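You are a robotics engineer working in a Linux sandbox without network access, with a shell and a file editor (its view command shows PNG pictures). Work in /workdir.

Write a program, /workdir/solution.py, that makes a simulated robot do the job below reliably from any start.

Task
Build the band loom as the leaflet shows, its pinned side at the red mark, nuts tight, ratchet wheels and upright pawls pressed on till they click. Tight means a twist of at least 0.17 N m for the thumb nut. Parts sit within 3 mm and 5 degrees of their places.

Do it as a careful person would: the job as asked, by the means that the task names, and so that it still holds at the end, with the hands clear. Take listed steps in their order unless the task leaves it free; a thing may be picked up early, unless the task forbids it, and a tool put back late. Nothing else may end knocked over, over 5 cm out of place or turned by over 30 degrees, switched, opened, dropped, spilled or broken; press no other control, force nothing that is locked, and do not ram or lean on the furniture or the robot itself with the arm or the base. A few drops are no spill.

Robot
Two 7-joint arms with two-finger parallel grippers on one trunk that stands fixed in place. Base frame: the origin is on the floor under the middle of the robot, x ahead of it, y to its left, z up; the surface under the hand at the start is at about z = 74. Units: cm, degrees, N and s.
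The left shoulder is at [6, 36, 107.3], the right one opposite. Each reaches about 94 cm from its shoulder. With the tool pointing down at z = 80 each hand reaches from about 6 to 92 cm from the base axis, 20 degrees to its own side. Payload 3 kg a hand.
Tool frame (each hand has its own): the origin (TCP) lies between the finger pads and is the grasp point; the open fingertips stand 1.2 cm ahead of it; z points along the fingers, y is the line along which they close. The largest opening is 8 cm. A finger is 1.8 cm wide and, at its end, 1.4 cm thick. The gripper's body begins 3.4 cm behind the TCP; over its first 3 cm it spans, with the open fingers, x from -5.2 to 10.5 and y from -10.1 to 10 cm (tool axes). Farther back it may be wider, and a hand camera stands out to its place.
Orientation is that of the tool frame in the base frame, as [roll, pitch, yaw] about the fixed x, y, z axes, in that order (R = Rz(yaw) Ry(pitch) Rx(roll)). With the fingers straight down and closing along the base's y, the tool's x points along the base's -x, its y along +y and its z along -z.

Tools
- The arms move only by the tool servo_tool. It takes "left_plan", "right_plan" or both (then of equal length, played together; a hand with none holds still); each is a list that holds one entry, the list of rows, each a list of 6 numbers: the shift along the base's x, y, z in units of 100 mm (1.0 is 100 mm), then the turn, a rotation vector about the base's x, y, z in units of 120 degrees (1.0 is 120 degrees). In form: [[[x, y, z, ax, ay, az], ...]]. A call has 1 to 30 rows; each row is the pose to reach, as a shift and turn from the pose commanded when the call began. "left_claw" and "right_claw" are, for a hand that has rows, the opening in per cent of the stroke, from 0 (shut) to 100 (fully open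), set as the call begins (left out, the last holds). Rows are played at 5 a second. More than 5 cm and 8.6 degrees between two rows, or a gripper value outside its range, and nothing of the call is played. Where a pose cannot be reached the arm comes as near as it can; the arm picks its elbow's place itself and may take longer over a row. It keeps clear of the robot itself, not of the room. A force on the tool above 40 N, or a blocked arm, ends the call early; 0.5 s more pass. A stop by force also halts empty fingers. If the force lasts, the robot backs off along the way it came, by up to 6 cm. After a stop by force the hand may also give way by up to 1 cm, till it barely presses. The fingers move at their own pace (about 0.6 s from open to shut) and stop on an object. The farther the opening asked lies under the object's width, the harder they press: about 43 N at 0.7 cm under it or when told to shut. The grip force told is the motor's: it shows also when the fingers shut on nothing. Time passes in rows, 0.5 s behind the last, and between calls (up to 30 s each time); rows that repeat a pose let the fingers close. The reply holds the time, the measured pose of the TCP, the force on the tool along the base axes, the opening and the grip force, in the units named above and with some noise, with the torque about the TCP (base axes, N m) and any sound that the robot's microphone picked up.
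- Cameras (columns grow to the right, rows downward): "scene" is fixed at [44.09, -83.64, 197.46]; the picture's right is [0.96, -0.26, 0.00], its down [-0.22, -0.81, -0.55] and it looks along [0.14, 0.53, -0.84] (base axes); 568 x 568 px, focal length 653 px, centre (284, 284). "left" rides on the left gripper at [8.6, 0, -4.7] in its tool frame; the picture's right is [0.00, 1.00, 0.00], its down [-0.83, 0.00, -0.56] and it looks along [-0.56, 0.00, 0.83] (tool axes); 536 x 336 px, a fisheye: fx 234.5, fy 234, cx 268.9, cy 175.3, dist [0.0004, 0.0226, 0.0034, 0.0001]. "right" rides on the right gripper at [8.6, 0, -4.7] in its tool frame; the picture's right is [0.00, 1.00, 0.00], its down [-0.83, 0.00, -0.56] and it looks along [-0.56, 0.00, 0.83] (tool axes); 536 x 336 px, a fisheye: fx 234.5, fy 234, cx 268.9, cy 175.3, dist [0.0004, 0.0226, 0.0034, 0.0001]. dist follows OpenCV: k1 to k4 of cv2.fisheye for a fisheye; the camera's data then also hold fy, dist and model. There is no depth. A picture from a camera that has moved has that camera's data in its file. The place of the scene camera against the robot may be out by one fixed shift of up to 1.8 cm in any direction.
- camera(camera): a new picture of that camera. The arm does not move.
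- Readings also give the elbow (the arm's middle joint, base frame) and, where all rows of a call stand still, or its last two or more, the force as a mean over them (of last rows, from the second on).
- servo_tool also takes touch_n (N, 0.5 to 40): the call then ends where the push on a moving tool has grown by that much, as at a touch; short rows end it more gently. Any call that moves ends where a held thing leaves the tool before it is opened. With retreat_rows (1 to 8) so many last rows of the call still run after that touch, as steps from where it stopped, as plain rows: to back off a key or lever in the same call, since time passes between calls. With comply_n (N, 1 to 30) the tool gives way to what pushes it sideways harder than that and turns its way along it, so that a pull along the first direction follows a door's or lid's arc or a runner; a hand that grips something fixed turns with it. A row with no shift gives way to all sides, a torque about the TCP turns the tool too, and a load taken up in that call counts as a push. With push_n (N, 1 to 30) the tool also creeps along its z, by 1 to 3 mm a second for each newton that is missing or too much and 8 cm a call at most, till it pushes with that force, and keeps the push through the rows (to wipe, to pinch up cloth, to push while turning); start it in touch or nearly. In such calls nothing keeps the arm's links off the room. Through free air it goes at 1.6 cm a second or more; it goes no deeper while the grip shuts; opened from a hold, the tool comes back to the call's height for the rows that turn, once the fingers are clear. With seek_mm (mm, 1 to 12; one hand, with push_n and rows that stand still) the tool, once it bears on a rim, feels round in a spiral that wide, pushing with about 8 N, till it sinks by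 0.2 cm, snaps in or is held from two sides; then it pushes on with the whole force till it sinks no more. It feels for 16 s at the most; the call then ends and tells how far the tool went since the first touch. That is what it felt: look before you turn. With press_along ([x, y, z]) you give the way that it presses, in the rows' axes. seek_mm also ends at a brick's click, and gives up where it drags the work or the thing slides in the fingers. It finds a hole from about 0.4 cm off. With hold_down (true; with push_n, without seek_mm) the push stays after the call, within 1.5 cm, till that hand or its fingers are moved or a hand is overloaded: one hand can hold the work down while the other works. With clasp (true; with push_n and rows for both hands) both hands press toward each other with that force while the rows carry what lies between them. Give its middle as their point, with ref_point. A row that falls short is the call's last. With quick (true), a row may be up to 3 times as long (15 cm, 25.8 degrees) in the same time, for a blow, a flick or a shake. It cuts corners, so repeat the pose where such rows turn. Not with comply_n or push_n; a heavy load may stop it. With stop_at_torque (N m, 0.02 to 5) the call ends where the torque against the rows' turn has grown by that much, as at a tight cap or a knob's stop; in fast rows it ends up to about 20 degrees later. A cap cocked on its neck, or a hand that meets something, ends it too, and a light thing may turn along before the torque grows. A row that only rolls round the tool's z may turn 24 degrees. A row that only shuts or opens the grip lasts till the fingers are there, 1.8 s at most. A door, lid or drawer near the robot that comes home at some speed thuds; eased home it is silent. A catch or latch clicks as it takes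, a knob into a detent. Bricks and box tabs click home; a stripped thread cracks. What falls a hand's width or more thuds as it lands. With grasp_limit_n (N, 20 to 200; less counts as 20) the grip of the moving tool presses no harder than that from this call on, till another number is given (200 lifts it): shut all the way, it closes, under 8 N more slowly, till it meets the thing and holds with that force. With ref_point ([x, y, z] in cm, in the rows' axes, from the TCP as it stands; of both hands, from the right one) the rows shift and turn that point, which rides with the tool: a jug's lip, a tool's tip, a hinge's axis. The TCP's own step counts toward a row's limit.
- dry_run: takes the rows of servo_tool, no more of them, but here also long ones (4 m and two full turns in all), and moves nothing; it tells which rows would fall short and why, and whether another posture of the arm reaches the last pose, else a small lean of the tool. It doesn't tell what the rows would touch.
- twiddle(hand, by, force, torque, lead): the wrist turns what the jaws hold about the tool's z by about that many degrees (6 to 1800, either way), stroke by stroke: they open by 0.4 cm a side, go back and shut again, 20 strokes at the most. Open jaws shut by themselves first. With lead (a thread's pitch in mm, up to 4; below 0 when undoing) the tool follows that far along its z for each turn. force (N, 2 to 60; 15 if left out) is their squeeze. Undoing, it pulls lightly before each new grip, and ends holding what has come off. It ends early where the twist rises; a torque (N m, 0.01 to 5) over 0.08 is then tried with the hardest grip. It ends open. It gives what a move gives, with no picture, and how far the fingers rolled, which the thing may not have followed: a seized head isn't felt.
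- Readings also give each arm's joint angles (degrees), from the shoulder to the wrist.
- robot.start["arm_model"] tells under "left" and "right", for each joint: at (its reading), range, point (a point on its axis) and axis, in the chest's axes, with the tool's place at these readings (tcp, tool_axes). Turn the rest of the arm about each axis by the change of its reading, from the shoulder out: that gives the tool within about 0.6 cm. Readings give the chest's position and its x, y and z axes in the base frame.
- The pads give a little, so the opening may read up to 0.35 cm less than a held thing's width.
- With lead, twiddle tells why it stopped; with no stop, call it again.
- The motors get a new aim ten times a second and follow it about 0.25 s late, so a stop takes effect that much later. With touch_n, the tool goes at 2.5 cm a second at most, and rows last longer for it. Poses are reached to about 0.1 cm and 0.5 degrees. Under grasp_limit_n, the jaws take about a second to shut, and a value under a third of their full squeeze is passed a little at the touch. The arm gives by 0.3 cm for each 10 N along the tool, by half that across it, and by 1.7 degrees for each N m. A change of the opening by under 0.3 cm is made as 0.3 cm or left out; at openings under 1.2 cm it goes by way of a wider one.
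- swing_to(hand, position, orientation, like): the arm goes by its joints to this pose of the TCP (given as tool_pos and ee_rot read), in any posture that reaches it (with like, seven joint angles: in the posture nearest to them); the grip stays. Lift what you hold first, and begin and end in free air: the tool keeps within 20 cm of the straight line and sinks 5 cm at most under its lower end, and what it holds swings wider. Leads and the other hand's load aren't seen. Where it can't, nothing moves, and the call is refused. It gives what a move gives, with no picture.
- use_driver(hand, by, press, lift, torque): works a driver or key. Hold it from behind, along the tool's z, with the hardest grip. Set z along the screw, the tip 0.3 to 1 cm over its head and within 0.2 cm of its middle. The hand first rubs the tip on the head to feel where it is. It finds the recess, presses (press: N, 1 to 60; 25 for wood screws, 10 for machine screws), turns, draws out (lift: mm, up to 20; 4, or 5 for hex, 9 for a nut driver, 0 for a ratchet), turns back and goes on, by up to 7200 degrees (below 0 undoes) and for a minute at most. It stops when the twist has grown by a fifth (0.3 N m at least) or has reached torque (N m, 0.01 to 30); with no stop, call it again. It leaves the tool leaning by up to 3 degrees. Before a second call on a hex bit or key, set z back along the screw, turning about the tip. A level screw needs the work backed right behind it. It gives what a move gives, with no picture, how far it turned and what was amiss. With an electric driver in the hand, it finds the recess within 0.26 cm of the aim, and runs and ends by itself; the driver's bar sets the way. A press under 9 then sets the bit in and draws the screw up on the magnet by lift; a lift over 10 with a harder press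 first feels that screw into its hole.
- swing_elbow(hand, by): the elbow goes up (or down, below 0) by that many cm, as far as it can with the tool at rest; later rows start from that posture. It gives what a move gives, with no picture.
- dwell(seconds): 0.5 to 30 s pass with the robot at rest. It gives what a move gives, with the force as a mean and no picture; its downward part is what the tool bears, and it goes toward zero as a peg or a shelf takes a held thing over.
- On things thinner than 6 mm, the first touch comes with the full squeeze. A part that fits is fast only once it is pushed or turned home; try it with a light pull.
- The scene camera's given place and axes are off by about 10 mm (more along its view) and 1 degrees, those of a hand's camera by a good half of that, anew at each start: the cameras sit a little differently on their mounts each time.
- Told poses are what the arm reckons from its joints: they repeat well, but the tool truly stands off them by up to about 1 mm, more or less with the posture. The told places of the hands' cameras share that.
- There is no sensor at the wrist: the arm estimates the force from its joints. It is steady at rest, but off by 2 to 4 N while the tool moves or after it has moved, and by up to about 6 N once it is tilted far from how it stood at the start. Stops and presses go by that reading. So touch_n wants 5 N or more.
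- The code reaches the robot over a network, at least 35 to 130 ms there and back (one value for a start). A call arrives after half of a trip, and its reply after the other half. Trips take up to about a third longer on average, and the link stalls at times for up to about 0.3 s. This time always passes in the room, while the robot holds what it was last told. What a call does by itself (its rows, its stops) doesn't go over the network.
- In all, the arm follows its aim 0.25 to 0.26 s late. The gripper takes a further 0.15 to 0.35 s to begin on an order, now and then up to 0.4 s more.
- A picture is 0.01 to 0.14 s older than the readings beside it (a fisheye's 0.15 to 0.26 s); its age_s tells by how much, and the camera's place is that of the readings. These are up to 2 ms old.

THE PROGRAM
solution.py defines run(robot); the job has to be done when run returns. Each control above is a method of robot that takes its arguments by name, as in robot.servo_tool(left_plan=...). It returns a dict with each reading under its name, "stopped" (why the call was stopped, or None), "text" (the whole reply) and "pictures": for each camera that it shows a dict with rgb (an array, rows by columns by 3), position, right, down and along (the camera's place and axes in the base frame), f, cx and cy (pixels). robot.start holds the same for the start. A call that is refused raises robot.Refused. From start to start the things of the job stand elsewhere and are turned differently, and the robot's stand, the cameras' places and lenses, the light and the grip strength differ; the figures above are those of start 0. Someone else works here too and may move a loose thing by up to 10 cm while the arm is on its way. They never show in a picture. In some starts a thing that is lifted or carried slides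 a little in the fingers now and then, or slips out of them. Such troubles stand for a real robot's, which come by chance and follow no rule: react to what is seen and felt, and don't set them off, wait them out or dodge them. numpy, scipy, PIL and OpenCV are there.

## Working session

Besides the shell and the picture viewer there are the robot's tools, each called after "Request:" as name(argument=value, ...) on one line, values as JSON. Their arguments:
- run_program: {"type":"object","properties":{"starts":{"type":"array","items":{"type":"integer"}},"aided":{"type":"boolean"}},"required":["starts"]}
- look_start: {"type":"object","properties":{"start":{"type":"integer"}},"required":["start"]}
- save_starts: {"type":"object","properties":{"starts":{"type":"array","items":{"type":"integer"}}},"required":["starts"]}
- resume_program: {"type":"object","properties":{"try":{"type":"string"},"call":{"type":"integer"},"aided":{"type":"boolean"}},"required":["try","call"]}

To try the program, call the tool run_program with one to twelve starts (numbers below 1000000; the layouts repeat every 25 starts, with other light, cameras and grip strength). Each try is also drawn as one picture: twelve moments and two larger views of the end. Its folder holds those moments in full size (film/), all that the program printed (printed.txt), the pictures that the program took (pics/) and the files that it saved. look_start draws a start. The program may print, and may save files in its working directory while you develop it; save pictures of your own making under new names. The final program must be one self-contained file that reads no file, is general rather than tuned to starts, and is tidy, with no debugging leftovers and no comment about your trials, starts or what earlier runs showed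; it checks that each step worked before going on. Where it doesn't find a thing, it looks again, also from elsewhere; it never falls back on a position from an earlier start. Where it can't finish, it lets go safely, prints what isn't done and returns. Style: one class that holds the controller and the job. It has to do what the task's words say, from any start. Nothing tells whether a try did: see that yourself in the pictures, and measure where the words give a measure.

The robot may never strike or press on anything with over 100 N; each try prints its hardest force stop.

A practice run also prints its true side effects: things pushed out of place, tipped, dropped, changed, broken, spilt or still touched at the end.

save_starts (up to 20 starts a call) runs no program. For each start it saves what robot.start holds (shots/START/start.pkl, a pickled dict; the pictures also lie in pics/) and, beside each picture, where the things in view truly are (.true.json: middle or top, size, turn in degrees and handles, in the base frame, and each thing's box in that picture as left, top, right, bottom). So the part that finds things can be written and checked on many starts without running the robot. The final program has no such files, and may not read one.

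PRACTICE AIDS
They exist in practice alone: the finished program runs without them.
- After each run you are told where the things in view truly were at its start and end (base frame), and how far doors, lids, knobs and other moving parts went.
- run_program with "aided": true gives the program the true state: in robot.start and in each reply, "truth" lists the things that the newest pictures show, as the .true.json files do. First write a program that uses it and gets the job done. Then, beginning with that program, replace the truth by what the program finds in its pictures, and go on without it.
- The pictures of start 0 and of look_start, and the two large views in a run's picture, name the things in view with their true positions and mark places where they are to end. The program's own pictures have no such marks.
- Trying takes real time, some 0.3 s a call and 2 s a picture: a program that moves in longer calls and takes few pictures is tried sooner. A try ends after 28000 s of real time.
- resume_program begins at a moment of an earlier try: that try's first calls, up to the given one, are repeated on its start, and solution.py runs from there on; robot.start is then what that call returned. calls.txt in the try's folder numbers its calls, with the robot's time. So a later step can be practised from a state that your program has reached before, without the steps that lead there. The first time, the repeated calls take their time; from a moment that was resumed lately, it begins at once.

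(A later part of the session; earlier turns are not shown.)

```bash
cd /workdir && cat src/g_plan.py
```

```text
# ---------------------------------------------------------------- planning grips and paths

FACING = turn(x=90)
# A nut slides on till this far over the rail, and is first run down to this height; the pitch of its thread.
THREAD, SNUG_NUT, PITCH = 0.62, 0.1, 0.1
# The leaflet's steps: what is done, to which kind of part, and that part's seat in the loom's frame.
STEPS = ([("set in", "pinned", lying(0, -ROW, 0, SLAB)), ("set in", "plain", lying(0, ROW, 180, SLAB))]
         + [("set in", "board", shift(u, 0, SLAB)) for u in (BOARD_U, -BOARD_U)] + [("set in", "heddle", shift(0, 0, SLAB))]
         + [("set in", "roller", shift(u, 0, ROLLER_W)) for u in (-ROLLER_U, ROLLER_U)]
         + [("set in", "warp", shift(-BEAM_U, 0, BEAM_W)), ("set in", "cloth", shift(BEAM_U, 0, BEAM_W))]
         + [("set in", "rail", shift(0, v, PANEL_TOP)) for v in (ROW, -ROW)]
         + [(action, "nut", shift(u, v, RAIL_TOP + THREAD)) for u, v in STUDS for action in ("set in", "run down")]
         + [("tighten", "nut", shift(u, v, RAIL_TOP)) for u, v in STUDS + STUDS[::2]]
         + [("press on", "wheel", shift(u, -5.55, BEAM_W) @ FACING) for u in (-BEAM_U, BEAM_U)]
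         + [("press on", "pawl", shift(u, -5.5, PIN_W) @ FACING @ turn(z=90)) for u in (-PIN_U, PIN_U)])
# For each kind: its width in the fingers, how far it goes into its seat, and its height when on the table.
WIDTH = {"pinned": 1.5, "plain": 1.5, "board": 0.8, "heddle": 0.6, "roller": 1.4, "warp": 3.8, "cloth": 3.0,
         "rail": 1.5, "nut": 2.4, "wheel": 2.4, "pawl": 1.8}
ENTRY = {"pinned": 1.4, "plain": 1.4, "board": 8.5, "heddle": 8.5, "roller": 0.95, "warp": 1.3, "cloth": 1.3,
         "rail": 2.5, "nut": 0.7, "wheel": 1.4, "pawl": 1.1}
REST = {"pinned": 1.4, "plain": 1.4, "board": 0.0, "heddle": 0.0, "roller": 0.7, "warp": 1.9, "cloth": 1.5,
        "rail": 0.0, "nut": 0.0, "wheel": 0.0, "pawl": 0.0}
# The blocks by which a fallen part can be pinched: middle, half sizes and the axes along which the fingers may close.
PANEL_BLOCKS = [((0, 0, 4.25), (13.5, 0.75, 4.25), (1,))] + [((u, 0, -0.7), (2, 0.75, 0.7), (0,)) for u in (-8, 8)]
BLOCKS = {"pinned": PANEL_BLOCKS, "plain": PANEL_BLOCKS, "board": [((0, 0, 2.5), (0.4, 4.45, 2.5), (0, 2))],
          "heddle": [((0, 0, 4.15), (0.3, 4.45, 4.15), (0,)), ((0, 0, 11.2), (0.3, 3.85, 2.9), (0, 1))],
          "roller": [((0, 0, 0), (0.7, 3.9, 0.7), (0,))], "warp": [((0, 0, 0), (1.9, 3, 1.9), (0,))],
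          "cloth": [((0, 0, 0), (1.5, 3, 1.5), (0,))], "rail": [((0, 0, 0.6), (13.5, 0.75, 0.6), (1, 2))],
          "nut": [((0, 0, 0.6), (1.2, 1.2, 0.6), (1, 2))], "pawl": [((0, 0, 0.6), (0.9, 0.9, 0.6), (1, 2))],
          "wheel": [((0, 0, 1.55), (1.18, 1.18, 0.75), (1,)), ((0, 0, 0.4), (1.2, 2.35, 0.4), (1,))]}
# How much wider than a part the fingers open as a rule, and in a tight spot; their widest opening.
GAPE, TIGHT_GAPE, OPEN = 1.1, 0.7, 8.0
FOREARM_SHAPE = make_shape([block(5.0, (-6, 13), 5.0, "arm", 1), block((-30, 0), (-6, 13), 4.5, "arm")], plain=(0, 1))


def fingertip_depth(lean):
    return 1.2 * np.cos(np.radians(lean)) + 0.9 * abs(np.sin(np.radians(lean)))


def usual_grips(kind):
    """The ways to hold a kind that stands upright, each as a cost and the tool's pose in the kind's frame."""
    def over(point, yaws, leans, cost=0.0, floor=None):
        for yaw, lean in product(yaws, leans):
            height = point[2] if floor is None else floor + fingertip_depth(lean)
            yield cost + abs(lean) / 10, pointing_down((point[0], point[1], height), yaw, lean)

    if kind in ("pinned", "plain"):
        options = [over((u, 0, 7.3), (0, 180), (0, 7, 14, -7, -14, -25, -35), abs(u) / 2) for u in (0, 2, -2, 6.8, -6.8)]
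    elif kind == "board":
        options = [over((0, 0, 4.9), (90, -90), (0, 8, -8)), over((0, -4.2, 4.6), (-90,), (-35, -45)),
                   over((0, -4.2, 4.6), (90,), (33, 40))]
    elif kind == "heddle":
        options = [over((0, 0, 14.3), (90, -90), (0, 8, 16, 24, -12, -24, -36))]
    elif kind in ROLLING:
        options = [over((0, v, max(0.3, 1.45 - REST[kind])), (90, -90), (0, 10, -10, -20, -30), abs(v) / 2) for v in (0, 1.2, -1.2)]
    elif kind == "rail":
        options = [over((u, 0, 0), (0, 180), (0, 8, -10, -20), abs(u) / 8, 0.3) for u in (0, 3, -3, 6.5, -6.5)]
    elif kind == "nut":
        options = [over((0, 0, 0), (0,), (0, 10, 20, -15, -30), 0, 0.25)]
    elif kind == "wheel":
        options = [over((0, 0, 0), (0,), (0, 10, 18, -15, -25), 0, 0.95), over((0.9, 0, 0), (0,), (-26, -30, -33, -36, -40), 1, 1.2)]
    else:
        options = [over((-0.5, 0, 0), (180, 0), (0, 10, 18, -15, -30), 0, 0.3)]
    return [option for group in options for option in group]


def pinches(kind):
    """Ways to hold a kind that lies anyhow, from every side of its blocks: cost, the tool's pose and the width."""
    for middle, half, axes in BLOCKS[kind]:
        for closing, facing, side in product(axes, range(3), (1, -1)):
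            if facing == closing:
                continue
            face, span = shift(*middle), half[3 - closing - facing]
            face[:3, 1:3] = np.eye(3)[:, [closing, facing]] * (1, side)
            face[:3, 0] = np.cross(face[:3, 1], face[:3, 2])
            floor = max(0.2 - half[facing], half[facing] - 2.8)
            offsets = np.linspace(0.7 - span, span - 0.7, 3 + 2 * int(span / 4)) if span > 1.3 else (0.0,)
            for offset, yaw, lean in product(offsets, (0, 180), (0, 14, -14, 27, -27, 42, -42)):
                back = (fingertip_depth(lean) - 0.5) / np.cos(np.radians(lean))
                hold = face @ pointing_down((offset, 0, floor + 0.5), yaw, lean) @ shift(z=-back)
                yield 4 + abs(lean) / 10 + np.linalg.norm(hold[:3, 3] - SHAPES[kind].centre) / 3, hold, 2 * half[closing]


@lru_cache
def grips(kind):
    """All ways to hold a kind."""
    return ([Record(cost=cost, hold=hold, width=WIDTH[kind], gape=GAPE, usual=True) for cost, hold in usual_grips(kind)]
            + [Record(cost=cost, hold=hold, width=width, gape=TIGHT_GAPE, usual=False) for cost, hold, width in pinches(kind)])


@lru_cache
def likenesses(kind):
    """The turns after which a kind is as it was, each with a cost, the cheapest first."""
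    rolls = (0, 12, -12, 22, -22, 32, -32, 42, -42) if kind in ROLLING else (0,)
    return [(abs(roll) / 20, turn(z=yaw) @ turn(y=roll)) for roll in rolls for yaw in np.arange(0, 360, PERIOD.get(kind, 360))]


def cloud(things):
    return np.vstack([carry(thing.pose, thing.shape.skin) for thing in things])


def room(shape, pose, points):
    """The distance from a shape to the nearest of some points, up to 3."""
    local = pose[:3, :3].T @ points.T - (pose[:3, 3] @ pose[:3, :3])[:, None]
    near = ((local > shape.low[:, None] - 3) & (local < shape.high[:, None] + 3)).all(0)
    return depth_in(shape, local[:, near].T).min(initial=3.0)


def hand_room(hand, tool, width, points):
    """The distance from a gripper and its forearm to the table and to some points."""
    shape, arm = hand_shape(round(width, 1)), arm_of(hand, tool)
    frame, side = shift(*(SHOULDER[hand] + arm.way * arm.length)), unit(np.cross(UP, arm.forearm))
    frame[:3, :3] = np.array([arm.forearm, side, np.cross(arm.forearm, side)]).T
    return min(room(FOREARM_SHAPE, frame, points), room(shape, tool, points), carry(tool, shape.skin)[:, 2].min() - TABLE)


def hold_cost(hand, part, pose, hold, points, grip=None):
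    """The cost of a hold on a part that is at a pose, or inf. The open hand has to come and go along its
    fingers, the shut one along the part's way in: from the front into a level seat, else from above."""
    tool, grip = pose @ hold, grip or grips(part.kind)[0]
    level = abs(pose[2, 2]) < 0.5 and pose is not part.pose
    if level and (tool[2, 0] < 0.9 or tool[2, 2] > 0.02):
        return np.inf
    if not level and (tool[2, 2] > -0.55 or not reaches(hand, tool, 0.5 * (pose[2, 3] > TABLE + 0.1))):
        return np.inf
    if part.kind == "nut" and pose is not part.pose and pose[2, 3] > TABLE + 1 and tool[2, 2] > -0.999:
        return np.inf
    both, clear = np.vstack([points, carry(pose, part.shape.skin)]), 3.0
    for way, opening, obstacles in ((-tool[:3, 2], min(grip.width + grip.gape, OPEN), both), (pose[:3, 2] if level else UP, grip.width, points)):
        for back in (0.0, 1.0, 2.5, 4.0):
            clear = min(clear, hand_room(hand, moved(tool, way * back), opening, obstacles) + 0.15 * min(back, 1))
            if clear < 0.12:
                return np.inf
    if level:
        return 10 * abs(tool[2, 1])
    arm = arm_of(hand, tool)
    return max(0.0, arm.length - STRETCH + 3) ** 2 / 4 + max(0.0, 1 - clear) + abs(arm.spin - np.mean(SPIN_RANGE[hand])) / 400


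def choices_for(kind, hands=HANDS, usual=True):
    """Pairs of a hand and the number of a grip: the usual grips, or all."""
    return [(hand, number) for hand in hands for number, grip in enumerate(grips(kind)) if grip.usual or not usual]


def holds(part, pose, points, choices):
    """For each choice of hand and grip that works on a part at a pose: its cost and the tool's pose in the part's frame."""
    found = {}
    for hand, number in choices:
        grip, best = grips(part.kind)[number], np.inf
        for cost, likeness in likenesses(part.kind):
            if cost < best:
                cost += hold_cost(hand, part, pose, likeness @ grip.hold, points, grip)
                if cost < best:
                    best = cost
                    found[hand, number] = Record(hand=hand, cost=cost + grip.cost / 2, hold=likeness @ grip.hold, width=grip.width)
    return found


def cheapest(taking, leaving, goal):
    """The best carry that is among both sets of holds, or None."""
    shared = [Record(take=taking[key], leave=leaving[key], goal=goal, cost=taking[key].cost + leaving[key].cost, first=None)
              for key in leaving if key in taking]
    return min(shared, key=lambda plan: plan.cost, default=None)


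def by_rest(part, points, taking, wanted, rests):
    """The best carry to one of the first rests where the part can be taken anew in one of the wanted ways, or None."""
    upright = [key for key, take in taking.items() if take.hold[2, 2] < -0.55]
    upright, relays = sorted(upright, key=lambda key: (not grips(part.kind)[key[1]].usual, taking[key].cost))[:60], []
    for rest in rests if upright else ():
        onward = [hold.cost for hold in holds(part, rest, points, wanted).values()]
        plan = onward and cheapest(taking, holds(part, rest, points, upright), rest)
        if plan:
            plan.cost += min(onward) + 10
            relays.append(plan)
        if len(relays) == 4:
            break
    return min(relays, key=lambda plan: plan.cost, default=None)


def meeting(part, pair, points):
    """The pose in the air in which two hands, each leaning in from its own side, can both hold a part; or None."""
    left, right = (pair[hand] for hand in HANDS)
    down = unit(left[:3, 2] + right[:3, 2])
    across = left[:3, 3] - right[:3, 3] - 20 * (left[:3, 2] - right[:3, 2])
    across = unit(across - (across @ down) * down)
    frame = shift(*(left[:3, 3] + right[:3, 3]) / 2)
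    frame[:3, :3] = np.array([np.cross(down, across), across, -down]).T
    for height, yaw in product(range(96, 114, 4), (0, 20, -20)):
        pose = lying(60, 0, yaw, height) @ inverse(frame)
        if room(part.shape, pose, points) > 2.9 and all(
                reaches(hand, pose @ hold, 2, 25) and hand_room(hand, pose @ hold, OPEN, points) > 2.9 for hand, hold in pair.items()):
            return pose
    return None


def by_passing(part, points, taking, leaving, goal):
    """The best carry in which one hand takes the part and the other takes it over in the air, or None."""
    def apart(first, second):
        clear = 1.0
        for mover, still in ((first, second), (second, first)):
            obstacles = carry(still.hold, hand_shape(round(still.width, 1)).skin)
            for back in (0.0, 2.0, 5.0):
                clear = min(clear, room(hand_shape(round(min(mover.width + GAPE, OPEN), 1)), mover.hold @ shift(z=-back), obstacles))
                if clear < 0.25:
                    return clear
        return clear

    pairs = []
    for first, leave, (cost, likeness) in product(taking.values(), leaving.values(), likenesses(part.kind)):
        if first.hand != leave.hand:
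            take = Record(hand=leave.hand, hold=likeness @ leave.hold, width=leave.width)
            between = first.hold[:3, 3] - take.hold[:3, 3] - 8 * (first.hold[:3, 2] - take.hold[:3, 2])
            if between @ between > 8 ** 2:
                pairs.append((first.cost + leave.cost + cost + 40 / np.sqrt(between @ between), first, take, leave))
    best = None
    for cost, first, take, leave in sorted(pairs, key=lambda pair: pair[0]):
        if best and cost > best.cost:
            break
        clear = apart(first, take)
        if clear >= 0.25 and (best is None or cost + 4 * (1 - clear) < best.cost):
            air = meeting(part, {first.hand: first.hold, take.hand: take.hold}, points)
            if air is not None:
                best = Record(take=take, leave=leave, goal=goal, cost=cost + 4 * (1 - clear),
                              first=Record(take=first, leave=first, goal=air))
    return best


def plan_carry(part, goals, things, rests=(), hands=HANDS):
    """The next carry that brings a part toward the first of some goals that can be had, or None. If no single grip
    serves at both ends, the part is taken anew from a rest on the table, or passed from hand to hand. Rails and boards
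    always go to a rest after that, since their place in the fingers is hard to see."""
    points, leaving = cloud([thing for thing in things if thing is not part]), {}
    taking = holds(part, part.pose, points, choices_for(part.kind))
    for place in goals:
        found = holds(part, place, points, choices_for(part.kind, hands))
        plan = cheapest(taking, found, place)
        if plan:
            return plan
        if found and not leaving:
            goal, leaving = place, found
    if not leaving:
        return None
    rests, serving = list(rests), sorted(leaving, key=lambda choice: leaving[choice].cost)[:6]
    plan = by_rest(part, points, taking, serving, rests)
    if plan:
        return plan
    taking = holds(part, part.pose, points, choices_for(part.kind, usual=False))
    plan = by_rest(part, points, taking, serving, rests)
    if not plan and part.kind not in ("rail", "board"):
        plan = by_passing(part, points, taking, leaving, goal)
    for rest in islice((rest for rest in rests if holds(part, rest, points, serving)), 0, 12, 3):
        plan = plan or by_passing(part, points, taking, holds(part, rest, points, choices_for(part.kind)), rest)
    if plan:
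        plan.cost += 20
    return plan


def plan_drag(part, things, table):
    """A hand, the pose in which its shut fingers bear on a part's top, and the way to draw the part clear; or None."""
    points, own = cloud([thing for thing in things if thing is not part]), carry(part.pose, inner_points(part.shape)[0])
    others, top = cKDTree(points), own[own[:, 2] > own[:, 2].max() - 0.2]

    def freedom(way):
        on_table = min(cv2.pointPolygonTest(table.outline, tuple(point[:2] + way[:2]), True) for point in own[::7]) > 1
        blocked = min(others.query(own + share * way)[0].min() for share in (0.25, 0.5, 0.75)) < 0.9 * min(0.6, others.query(own)[0].min())
        return (on_table and not blocked) * np.minimum(others.query(own + way)[0], 9).mean()

    ways = sorted((5 * turn(z=angle)[:3, 0] for angle in range(0, 360, 30)), key=freedom, reverse=True)
    spots = top[np.argsort(np.linalg.norm(top - top.mean(0), axis=1))[::max(1, len(top) // 5)]]
    for way, spot, lean, hand, yaw in product(ways[:3], spots, (0, -20, 20, -35), HANDS, range(0, 360, 30)):
        tool = pointing_down(spot + UP * (0.2 + fingertip_depth(lean)), yaw, lean)
        if freedom(way) and all(reaches(hand, pose, 1) and hand_room(hand, pose, 0.0, points) > 0.3
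                                for pose in (moved(tool, step) for step in (0 * way, way / 2, way, 3 * UP))):
            return hand, tool, way
    return None


def plan_backing(rail, goal, things):
    """For each hand that can hold the rail right behind a goal, its hold."""
    points, found = cloud([thing for thing in things if thing is not rail]), {}
    u = np.copysign(6.5, (inverse(rail.pose) @ goal)[0, 3])
    for hand in HANDS:
        tries = [pointing_down((u, 0, 1.55), yaw, lean) for yaw in (0, 180) for lean in (0, 8, -8)]
        costs = [hold_cost(hand, rail, rail.pose, hold, points) + 50 * (1 + hold[2, 2]) for hold in tries]
        if min(costs) < np.inf:
            found[hand] = Record(hand=hand, hold=tries[np.argmin(costs)], width=WIDTH["rail"])
    return found


def over_nut(hand, nut, roll):
    """The tool's pose for turning a nut, with the fingertips clear of the rail."""
    return pointing_down((*nut.pose[:2, 3], TABLE + RAIL_TOP + 1.65), bearing(hand, nut.pose[:2, 3]) + roll)


def free_places(part, things, table, near, clear=2.2):
    """Poses in which a part can rest on the table, well clear of the things, the nearest to a point first."""
    others = cKDTree(np.vstack([cloud([thing for thing in things if thing is not part])[:, :2], table.clutter]))
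    spots = level_grid((45, 86, -75, 75), TABLE + REST[part.kind], 3.0).reshape(-1, 3)
    for x, y, z in sorted(spots, key=lambda spot: np.linalg.norm(spot[:2] - near)):
        for yaw in np.arange(0, PERIOD.get(part.kind, 360), 45 if part.kind == "board" else 90):
            pose = lying(x, y, yaw, z)
            corners = carry(pose, [(a[0], b[1], 0) for a in (part.shape.low, part.shape.high) for b in (part.shape.low, part.shape.high)])
            if (min(cv2.pointPolygonTest(table.outline, tuple(corner[:2]), True) for corner in corners) > 2.0
                    and others.query(carry(pose, part.shape.skin)[:, :2], distance_upper_bound=6)[0].min() > clear):
                yield pose


def clear_above(hand, tool, width, things):
    """A pose drawn within reach and raised till the hand is clear of the things."""
    points, tool = cloud(things), within_reach(hand, tool)
    while tool[2, 3] < 105 and hand_room(hand, tool, width, points) < 1.5:
        tool = within_reach(hand, moved(tool, UP))
    return tool


def route(hand, start, goal, width, things, load=None):
    """Poses that lead a hand and its load from start to goal, over the things at the lowest safe level.
    The last stretch down is slow."""
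    points = cloud([thing for thing in things if thing is not load])
    held = load and inverse(start) @ load.pose

    def safe(tool):
        return hand_room(hand, tool, width, points) > 1.3 and (
            load is None or min(room(load.shape, tool @ held, points), carry(tool @ held, load.shape.skin)[:, 2].min() - TABLE + 0.5) > 1.5)

    for level in np.arange(min(start[2, 3], goal[2, 3], 110), 112, 2.0):
        first, last = (within_reach(hand, moved(pose, UP * max(0.0, level - pose[2, 3]))) for pose in (start, goal))
        if all(safe(within_reach(hand, tool)) for tool in [first] + stretch_of(hand, first, last, 1.5, 6.0)):
            break
    pace, near = 3.5 if load else 4.5, within_reach(hand, moved(goal, UP * np.clip(last[2, 3] - goal[2, 3], 0, 4)))
    path = stretch_of(hand, start, first, pace) + [first] if first[2, 3] > start[2, 3] + 0.1 else []
    path += [within_reach(hand, tool) for tool in stretch_of(hand, first, last, pace)] + [last]
    descent = stretch_of(hand, last, near, 2.5) + stretch_of(hand, near, goal, 1.0)
    if min(hand_room(hand, tool, width, points) for tool in descent) < -0.2:
        raise RuntimeError("the %s hand has no room where it is to go" % hand)
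    return path + descent


def footprint_room(base, pose, points):
    return room(base.shape, pose, points * (1, 1, 0) + (0, 0, TABLE + 1))


def slide_of(start, end):
    """Poses in which the base slides over the table from start to end."""
    step = gap(start, end)
    count = int(max(1, np.ceil(np.linalg.norm(step[:3]) + abs(step[5]) / 4)))
    return [moved(start, step * share) for share in np.arange(count + 1) / count]


def plan_site(base, things, table):
    """The path of the base to the table's edge, between the racks. It turns its red mark to the front on the
    way, at a place where its feet stay on the table."""
    racks, y = cloud([thing for thing in things if thing.kind in RACKED]), base.pose[1, 3]
    edge = max(min(x for x in np.arange(40, 70, 0.25) if cv2.pointPolygonTest(table.outline, (x, y + side), False) >= 0)
               for side in (-16, 16))
    askew = np.radians(min(abs(wrap(heading(base.pose) + 90)), 68))
    pivot = edge + 7.3 * np.cos(askew) + 16 * np.sin(askew)
    paths = []
    for aside in sorted(np.arange(-6.0, 6.5), key=lambda aside: abs(y + aside)):
        marks = [base.pose, lying(pivot, y + aside, heading(base.pose)), lying(pivot, y + aside, -90), lying(edge + 7.3, y + aside, -90)]
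        paths.append([base.pose] + [pose for start, end in zip(marks, marks[1:]) for pose in slide_of(start, end)[1:]])
    return max(paths, key=lambda path: min(2.0, *(footprint_room(base, pose, racks) for pose in path[::-2])))


def plan_slide(path, things):
    """The longest first part of a path along which two hands can lead the base by its studs, and their holds."""
    points, found = cloud(things), {hand: [] for hand in HANDS}
    marks = sorted({*range(0, len(path), 3), len(path) - 1})
    for hand, (u, v), lean, yaw in product(HANDS, STUDS, (0, 15, 30), range(0, 360, 30)):
        hold, tools = pointing_down((u, v, STUD_TOP - 2.0), yaw, lean), []
        for tool in (path[mark] @ hold for mark in marks):
            if not reaches(hand, tool, 1.0) or hand_room(hand, tool, 2.5, points) < 1 or tools and abs(arm_of(hand, tool).spin - arm_of(hand, tools[-1]).spin) > 90:
                break
            tools.append(tool)
        if tools:
            cost = lean + max(arm.length + abs(arm.spin) / 20 for arm in (arm_of(hand, tool) for tool in tools))
            found[hand].append(Record(cost=cost, u=u, hold=hold, y=np.array([tool[1, 3] for tool in tools])))
    options = [(0, 0.0, None)]
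    for left, right in product(found["left"], found["right"]):
        count = min(len(left.y), len(right.y))
        count = int(np.cumprod(left.y[:count] > right.y[:count] - 3).sum())
        if left.u != right.u and count > 1:
            options.append((marks[count - 1] + 1, -left.cost - right.cost, {"left": left.hold, "right": right.hold}))
    length, _, pair = max(options, key=lambda option: option[:2])
    return path[:length], pair
```

```bash
cd /workdir && sed -n 1,350p src/h_builder.py
```

```text
# ---------------------------------------------------------------- the job

# Pairs of lookouts for the two hands: x, y, yaw and lean.
LOOKOUTS = (((57, 50, 0, 0), (57, -22, 0, 0)), ((57, 14, 0, 0), (57, -60, 0, 0)),
            ((72, 8, -180, -18), (74, -52, 180, -18)), ((74, 44, -180, -18), (72, -18, 180, -18)))
PARKING = {"left": pointing_down((48, 47, 105)), "right": pointing_down((48, -47, 105))}
# Where a hand ends up when it swings from pointing down to pointing ahead, and the joint angles for both.
AHEAD = {"left": pointing_down((54, 8, 104), 180, -90), "right": pointing_down((54, -8, 104), 180, -90)}
DOWN_POSTURE, AHEAD_POSTURE = [-6, -18, -6, 140, -3, 58, -10], [45, 5, 0, 145, -130, 68, -18]
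WHOLE_TABLE = (48, 99, -76, 70)
# How far off a part in the fingers may be and how far to search, in the tool's axes: as taken, and after it has slid.
SNUG, SNUG_ROUGH = (0.08, 0.03, 0.05, 0.1, 0.2, 0.2), (0.08, 0.02, 0.05, 0.01, 0.2, 0.1)
SLID, SLID_ROUGH = (0.3, 0.03, 0.3, 0.2, 3, 0.3), (0.25, 0.02, 0.25, 0.01, 2, 0.1)
# The same for a pawl, which is held by its round end, and for a part that the other hand holds.
TWISTED, TWISTED_ROUGH = (0.3, 0.1, 0.3, 0.2, 3, 4), (0.25, 0.05, 0.25, 0.01, 2, 2)
OFFERED, OFFERED_ROUGH = (0.3, 0.3, 0.3, 1, 2, 1), (0.2, 0.2, 0.2, 0.3, 1, 0.3)
# How far before a part the hand stops to look, and how far from the other hand it turns.
HOVER, STANDOFF = 4.5, 14.0
# The angle of one stroke on a nut, and the twist to reach (N m).
STROKE, TIGHT = 280, 0.27


class LoomBuilder:
    """Finds the parts, slides the base to the table's edge and seats the parts in the leaflet's order."""

    def __init__(self, robot):
        self.robot, self.readings = robot, robot.start
        self.aim = {hand: self.tool(hand) for hand in HANDS}
        self.told = {hand: inverse(self.tool(hand)) @ self.camera_pose(robot.start["pictures"][hand]) for hand in HANDS}
        self.mount = {hand: Record(pose=self.told[hand]) for hand in HANDS}
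        self.load = dict.fromkeys(HANDS)
        self.things, self.base, self.table, self.clicked = [], None, None, False

    # ------------------------------------------------------------ arms and cameras

    def tool(self, hand):
        pose = shift(*self.readings[hand + "_tool_pos"])
        pose[:3, :3] = Rotation.from_euler("xyz", self.readings[hand + "_ee_rot"], degrees=True).as_matrix()
        return pose

    def width(self, hand):
        return self.readings[hand + "_width"]

    @staticmethod
    def claws(width, *hands):
        return {hand + "_claw": 12.5 * min(width, OPEN) for hand in hands}

    def hand_points(self, hand):
        return carry(self.tool(hand), hand_shape(round(self.width(hand), 1)).skin)

    @staticmethod
    def camera_pose(picture):
        pose = shift(*picture["position"])
        pose[:3, :3] = Rotation.from_matrix(np.array([picture[k] for k in ("right", "down", "along")]).T).as_matrix()
        return pose

    def note(self, readings):
        """Takes in a reply: held parts go with their hands."""
        self.readings = readings
        self.clicked |= "snap" in readings["text"] or "click" in readings["text"]
        for hand, load in self.load.items():
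            if load:
                load.part.pose = self.tool(hand) @ load.held

    def play(self, paths, rest=0, **options):
        """Leads hands through poses, and tells whether they came to the end unhindered."""
        count = max(map(len, paths.values())) + rest
        paths = {hand: path + path[-1:] * (count - len(path)) for hand, path in paths.items()}
        done = 0
        while done < count:
            rows = {hand: np.array([gap(self.aim[hand], pose) for pose in path[done:done + 30]]) for hand, path in paths.items()}
            wide = np.flatnonzero(np.max([np.linalg.norm(r[:, 3:], axis=1) for r in rows.values()], axis=0) > 165)
            size = wide[0] if len(wide) else min(30, count - done)
            plans = {hand + "_plan": [(r[:size] / (10, 10, 10, 120, 120, 120)).tolist()] for hand, r in rows.items()}
            self.note(self.robot.servo_tool(**plans, **options))
            done += size
            stopped = self.readings["stopped"]
            for hand, path in paths.items():
                if not stopped and "push_n" not in options:
                    self.aim[hand] = path[done - 1]
                elif "touch_n" in options and "on the row's line" in stopped:
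                    way = unit(gap(self.aim[hand], path[done - 1])[:3])
                    self.aim[hand] = moved(self.aim[hand], way * (gap(self.aim[hand], self.tool(hand))[:3] @ way))
                else:
                    self.aim[hand] = self.tool(hand)
            for hand in paths:
                if self.load[hand] and "(%s hand): the held thing left" % hand in (stopped or ""):
                    self.lose(hand)
            if stopped:
                return False
        return True

    def lose(self, hand):
        """Notes that a part has slipped from the fingers. That is felt late, so it is sought a little back along its way."""
        load, self.load[hand] = self.load[hand], None
        part, back = load.part, (load.origin - load.part.pose)[:2, 3]
        x, y = part.pose[:2, 3] + unit(back) * min(6.0, np.linalg.norm(back) / 2)
        part.pose, part.lost = lying(x, y, heading(part.pose), TABLE + REST[part.kind]), True
        raise RuntimeError("the %s slipped from the fingers" % part.kind)

    def go(self, hand, goal, pace=3.0, rest=0, **options):
        return self.play({hand: stretch_of(hand, self.aim[hand], goal, pace)}, rest, **options)

    def set_fingers(self, width, *hands):
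        self.play({hand: [self.aim[hand]] for hand in hands}, **self.claws(width, *hands))

    def travel(self, hand, goal, width=None):
        """Takes a hand over the things to a pose."""
        load = self.load[hand] and self.load[hand].part
        path = route(hand, self.aim[hand], goal, width or self.width(hand), self.things, load)
        if not self.play({hand: path}, rest=2, **(self.claws(width, hand) if width else {})):
            raise RuntimeError("the %s hand was stopped on its way: %s" % (hand, self.readings["stopped"]))
        if (np.abs(gap(self.tool(hand), goal)) > (2,) * 3 + (10,) * 3).any():
            self.aim[hand] = self.tool(hand)
            raise RuntimeError("the %s hand fell short" % hand)

    def park(self, hand):
        if np.linalg.norm(gap(self.aim[hand], PARKING[hand])) > 5:
            self.travel(hand, PARKING[hand])

    def swing(self, hand, goal, posture):
        """Goes by the joints to a pose with the fingers pointing ahead or down."""
        angles = [180, -90, 0] if goal[0, 2] > 0.5 else [180, 0, 180]
        self.note(self.robot.swing_to(hand=hand, position=goal[:3, 3].tolist(), orientation=angles, like=posture))
        self.aim[hand] = self.tool(hand)

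    def line_up(self, hand, goal, way):
        """Brings the held part exactly to a pose. It always arrives along the same way, since the joints stick a little."""
        load, aim = self.load[hand], goal
        for _ in range(4):
            tool = aim @ inverse(load.held)
            self.play({hand: stretch_of(hand, self.aim[hand], moved(tool, -0.8 * way), 2.0) + [moved(tool, -0.4 * way), tool]}, rest=2)
            miss = gap(load.part.pose, goal)
            ends = miss[:3] + np.cross(np.radians(miss[3:]), (load.part.shape.skin * (1, 1, 0)) @ goal[:3, :3].T)
            if np.linalg.norm(np.cross(ends, way), axis=1).max() < 0.05 and np.linalg.norm(miss[3:]) < 0.5 and abs(miss[:3] @ way) < 0.15:
                break
            aim = moved(aim, 0.8 * miss)

    def look(self, hand):
        """A view from a hand's camera. A picture is older than its pose, so it waits till the arm has stopped creeping."""
        for _ in range(3):
            before = self.tool(hand)
            self.note(self.robot.dwell(seconds=0.5))
            if (np.abs(gap(before, self.tool(hand))) < (0.08,) * 3 + (0.15,) * 3).all():
                break
        picture = self.robot.camera(camera=hand)["pictures"][hand]
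        shades = [Record(shape=finger_shade(round(self.width(hand), 1)), pose=self.tool(hand)),
                  Record(shape=hand_shape(round(self.width(OTHER[hand]), 1)), pose=self.tool(OTHER[hand]))]
        return Record(rgb=picture["rgb"], image=picture["rgb"].astype(np.float32), dist=np.array(picture["dist"]),
                      focus=np.array([picture["f"], picture["fy"]]), centre=np.array([picture["cx"], picture["cy"]]),
                      tool=self.camera_pose(picture) @ inverse(self.told[hand]), mount=self.mount[hand], shades=shades)

    # ------------------------------------------------------------ knowing where things are

    def group(self, thing):
        """The things that move together with one, the carrier first."""
        carrier = thing.rack or thing
        return [carrier] + [other for other in self.things if other.rack is carrier]

    def look_round(self):
        """Views of the whole table from above."""
        views = []
        self.play({hand: stretch_of(hand, self.aim[hand], within_reach(hand, moved(self.aim[hand], (105 - self.aim[hand][2, 3]) * UP)))
                   for hand in HANDS})
        for spots in LOOKOUTS:
            goals = {hand: pointing_down((x, y, 105), yaw, lean) for hand, (x, y, yaw, lean) in zip(HANDS, spots)}
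            self.play({hand: stretch_of(hand, self.aim[hand], goals[hand]) for hand in HANDS}, rest=2)
            views += [self.look(hand) for hand in HANDS]
        return views

    def find(self, views, kind):
        """Adds the likeliest new thing of a kind, with what stands in it, and gives that group."""
        first = new_thing(kind, lying(0, 0, 0))
        group = [first] + [new_thing(inside, first.pose @ offset, first) for inside, offset in RACKED.get(kind, ())]
        put_at(group, likeliest(views, self.things, group, WHOLE_TABLE)[1])
        self.things += group
        return group

    def survey(self):
        """Finds the table and all things on it, and how the hands' cameras truly sit."""
        views, mounts = self.look_round(), list(self.mount.values())
        for mount in mounts:
            mount.table = table_colour([view for view in views if view.mount is mount])
        large = [self.find(views, kind) for kind in ("base", "panel rack", "board rack", "cradle")]
        for mount in mounts:
            fit([view for view in views if view.mount is mount], self.things, large[:1], FLAT, (0.3, 0.3, 0.01, 0.01, 0.01, 0.7), [mount])
        for group in large[1:]:
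            fit(views, self.things, [group], FLAT, ROUGH)
        fit(views, self.things, large, FLAT, None, mounts)
        for kind in ["rail", "wheel", "pawl"] * 2 + ["nut"] * 4:
            fit(views, self.things, [self.find(views, kind)], FLAT, ROUGH)
        fit(views, self.things, [[thing] for thing in self.things], FLAT, None, mounts)
        pinned, plain = large[1][1:]
        if pins_seen(views, self.things, plain) > pins_seen(views, self.things, pinned):
            pinned.pose, plain.pose = plain.pose, pinned.pose
        self.base, self.table = large[0][0], table_plan(views, self.things)

    def refit(self, views, thing):
        """Corrects the place of a thing at rest, and tells whether it is about where it was thought to be."""
        members = self.group(thing)
        before = shift(*members[0].pose[:3, 3])
        group, phases = [Record(shape=NO_SHAPE, pose=before)] + members, (0, 7.5, -7.5) if members[0].kind == "wheel" else (0,)
        found = best_fit(views, self.things, group, [before @ turn(z=phase) for phase in phases], FLAT, ROUGH)
        if found.share > 0.5 and colour_share(views, self.things, thing)[0] > 0.3:
            return True
        put_at(group, before)
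        return False

    def refit_loom(self, views):
        """Corrects the place of the loom by its base and side panels, since the other parts have play."""
        firm = [thing for thing in self.group(self.base) if thing.kind in ("base", "pinned", "plain")]
        others = [Record(pose=self.base.pose)] + [thing for thing in self.group(self.base) if thing.kind not in ("base", "pinned", "plain")]
        found = fit(views, self.things, [firm], (0.3, 0.3, 0.04, 0.04, 0.04, 0.7), (0.25, 0.25, 0.01, 0.01, 0.01, 0.6))[0]
        put_at(others, self.base.pose)
        if found.share < 0.4:
            raise RuntimeError("the loom is not where it was")

    def view_of(self, hand, point, side, height):
        """A view of a point from a height. The side is the camera's bearing, from the robot's side toward the hand's own."""
        tool = pointing_down((*point[:2], height), bearing(hand, point) + (side if hand == "right" else -side))
        self.travel(hand, clear_above(hand, tool @ shift(x=0.25 * (height - TABLE)), self.width(hand), self.things))
        return self.look(hand)

    def find_again(self, hand, thing, moved_away=True):
        """Looks for the base, a rack or what stands in them: round its old place from three sides, then all over the table."""
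        group, views = self.group(thing), []
        others = [other for other in self.things if all(other is not member for member in group)]
        (x, y), reach = group[0].pose[:2, 3], 13 + np.linalg.norm(group[0].shape.high[:2])
        self.park(OTHER[hand])
        for side in (0, 60, -60, None):
            if side is None:
                views, box = self.look_round(), WHOLE_TABLE
            else:
                views, box = views + [self.view_of(hand, (x, y), side, 99)], (x - reach, x + reach, y - reach, y + reach)
            if not moved_away and self.refit(views, thing):
                return
            put_at(group, likeliest(views, others, group, box)[1])
            if self.refit(views, thing):
                return
        if thing.kind not in WIDTH:
            raise RuntimeError("the %s cannot be found" % thing.kind)
        self.find_part(thing)

    def find_part(self, part):
        """Looks for a part that may lie anyhow: round its place, then all over the table, and closely where it shows."""
        others, (x, y) = [thing for thing in self.things if thing is not part], part.pose[:2, 3]
        reach, part.rack, part.lost = 14 + np.linalg.norm(part.shape.high[:2]), None, True
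        for box in ((x - reach, x + reach, y - reach, y + reach), WHOLE_TABLE):
            hand = nearer_hand(part.pose[:3, 3])
            self.park(OTHER[hand])
            views = self.look_round() if box is WHOLE_TABLE else [self.view_of(hand, (x, y), side, 98) for side in (-90, 10, 130)]
            part.pose = likeliest_pose(views, others, part, box)
            centre = carry(part.pose, part.shape.centre)
            hand = nearer_hand(centre)
            self.park(OTHER[hand])
            views += [self.view_of(hand, centre, side, centre[2] + 10) for side in (180, 70, -40)]
            size = 4 + np.linalg.norm(part.shape.high - part.shape.low) / 2
            part.pose = likeliest_pose(views, others, part, (centre[0] - size, centre[0] + size, centre[1] - size, centre[1] + size))
            if fit_fallen(views, self.things, part) > 0.45 and colour_share(views, self.things, part)[0] > 0.35:
                part.lost, part.astray = False, True
                return
        raise RuntimeError("the %s cannot be found" % part.kind)

    def refit_load(self, hand, views):
        """Corrects where the held part sits in the fingers, and notes if it has slid or tilted in them."""
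        load, tool = self.load[hand], self.tool(hand)
        group = [Record(shape=NO_SHAPE, pose=tool), load.part]
        share, pose = fit(views, self.things, [group], SNUG, SNUG_ROUGH)[0].share, group[0].pose
        twists, spread = ((0, 8, -8), (TWISTED, TWISTED_ROUGH)) if load.part.kind == "pawl" else ((0,), (SLID, SLID_ROUGH))
        slides = [shift(x, 0, z) @ turn(0, tilt, twist)
                  for (x, z), tilt, twist in product(((0, 0), (0, 0.7), (0, -0.7), (0.7, 0), (-0.7, 0)), (0, 6, -6, 12, -12), twists)]
        for _ in range(3):
            found = best_fit(views, self.things, group, [pose @ slide for slide in slides[:1 if share > 0.75 else None]], *spread)
            if found.share < share + 0.08:
                break
            share, pose = found.share, group[0].pose
        put_at(group, pose)
        load.held = inverse(tool) @ load.part.pose
        load.slid |= (np.abs(gap(tool, pose)) > (0.45,) * 3 + (3,) * 3).any()

    # ------------------------------------------------------------ taking and leaving

    def grasp(self, part, take):
        """Shuts a hand on a part. Tells whether it has it. From right above it, a rail's ends and the length of a
        thin part are hard to see, so these are first viewed from aside."""
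        hand, opening, views = take.hand, min(take.width + GAPE, OPEN), []
        over = part.pose @ take.hold @ shift(z=-HOVER)
        if part.rack is None and part.kind in ("rail", "board", "heddle", "pinned", "plain"):
            sideways = np.copysign(55, np.mean(SPIN_RANGE[hand]) - arm_of(hand, over).spin)
            aside = over @ shift(x=9) if part.kind == "rail" else moved(over, np.array([0, 0, 2, 0, 0, sideways]))
            self.travel(hand, clear_above(hand, aside, opening, self.things), opening)
            views.append(self.look(hand))
        self.travel(hand, over, opening)
        return self.refit(views + [self.look(hand)], part) and self.close_on(part, take)

    def close_on(self, part, take):
        """From just before a part, goes on with the fingers as wide as there is room, and shuts them. Tells whether it has it."""
        hand, tool = take.hand, part.pose @ take.hold
        points = np.vstack([cloud(self.things), self.hand_points(OTHER[hand])])
        opening = max((min(take.width + gape, OPEN) for gape in (2.6, 1.8, GAPE, TIGHT_GAPE)),
                      key=lambda width: min(room(hand_shape(round(width, 1)), tool @ shift(z=-back), points) for back in (0, 1.5, 3)))
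        self.go(hand, tool @ shift(z=-HOVER + 0.5), rest=1, **self.claws(opening, hand))
        if self.go(hand, tool, 0.5, touch_n=9) or np.linalg.norm(gap(self.tool(hand), tool)[:3]) < 0.3:
            self.set_fingers(0, hand)
            if abs(self.width(hand) - take.width) < 0.25:
                return True
            self.set_fingers(opening, hand)
        self.go(hand, tool @ shift(z=-HOVER))
        return False

    def load_up(self, part, plan, origin):
        """Notes that a hand has a part. The fingers have squared it up, except in the plane of their pads."""
        hand = plan.take.hand
        off = gap(inverse(plan.take.hold), inverse(self.tool(hand)) @ part.pose) * (1, 0, 1, 0, 1, 0)
        self.load[hand] = Record(part=part, held=moved(inverse(plan.leave.hold), off), origin=origin, slid=False)
        part.rack = None

    def pick(self, part, plan):
        """Takes a part and lifts it out of what it stands in. Tells whether that worked; if not, it looks for the part anew."""
        hand = plan.take.hand
        self.park(OTHER[hand])
        if not self.grasp(part, plan.take):
            self.find_again(hand, part) if part.rack else self.find_part(part)
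            return False
        self.load_up(part, plan, part.pose)
        self.go(hand, moved(self.aim[hand], 2.5 * UP), 0.8)
        return True

    def take_over(self, part, plan):
        """One hand offers the part that it holds, and the other takes it."""
        hand, giver, opening = plan.take.hand, OTHER[plan.take.hand], min(plan.take.width + GAPE, OPEN)
        self.travel(giver, plan.first.goal @ inverse(self.load[giver].held))
        self.refit_load(giver, [self.look(giver)])
        tool = part.pose @ plan.take.hold
        if room(hand_shape(round(opening, 1)), tool, self.hand_points(giver)) < 0.1:
            raise RuntimeError("the %s has slid in the fingers" % part.kind)
        self.travel(hand, tool @ shift(z=-STANDOFF), opening)
        self.go(hand, tool @ shift(z=-HOVER), 2.0, rest=2)
        fit([self.look(hand)], self.things, [[Record(shape=NO_SHAPE, pose=self.tool(giver)), part]], OFFERED, OFFERED_ROUGH)
        self.load[giver].held = inverse(self.tool(giver)) @ part.pose
        if not self.close_on(part, plan.take):
            self.go(hand, tool @ shift(z=-STANDOFF))
            raise RuntimeError("the %s could not be taken over" % part.kind)
        self.load_up(part, plan, self.load[giver].origin)
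        self.let_go(giver, STANDOFF)
        self.park(giver)

    def let_go(self, hand, back=HOVER):
        """Opens the fingers a little and draws them off the part."""
```

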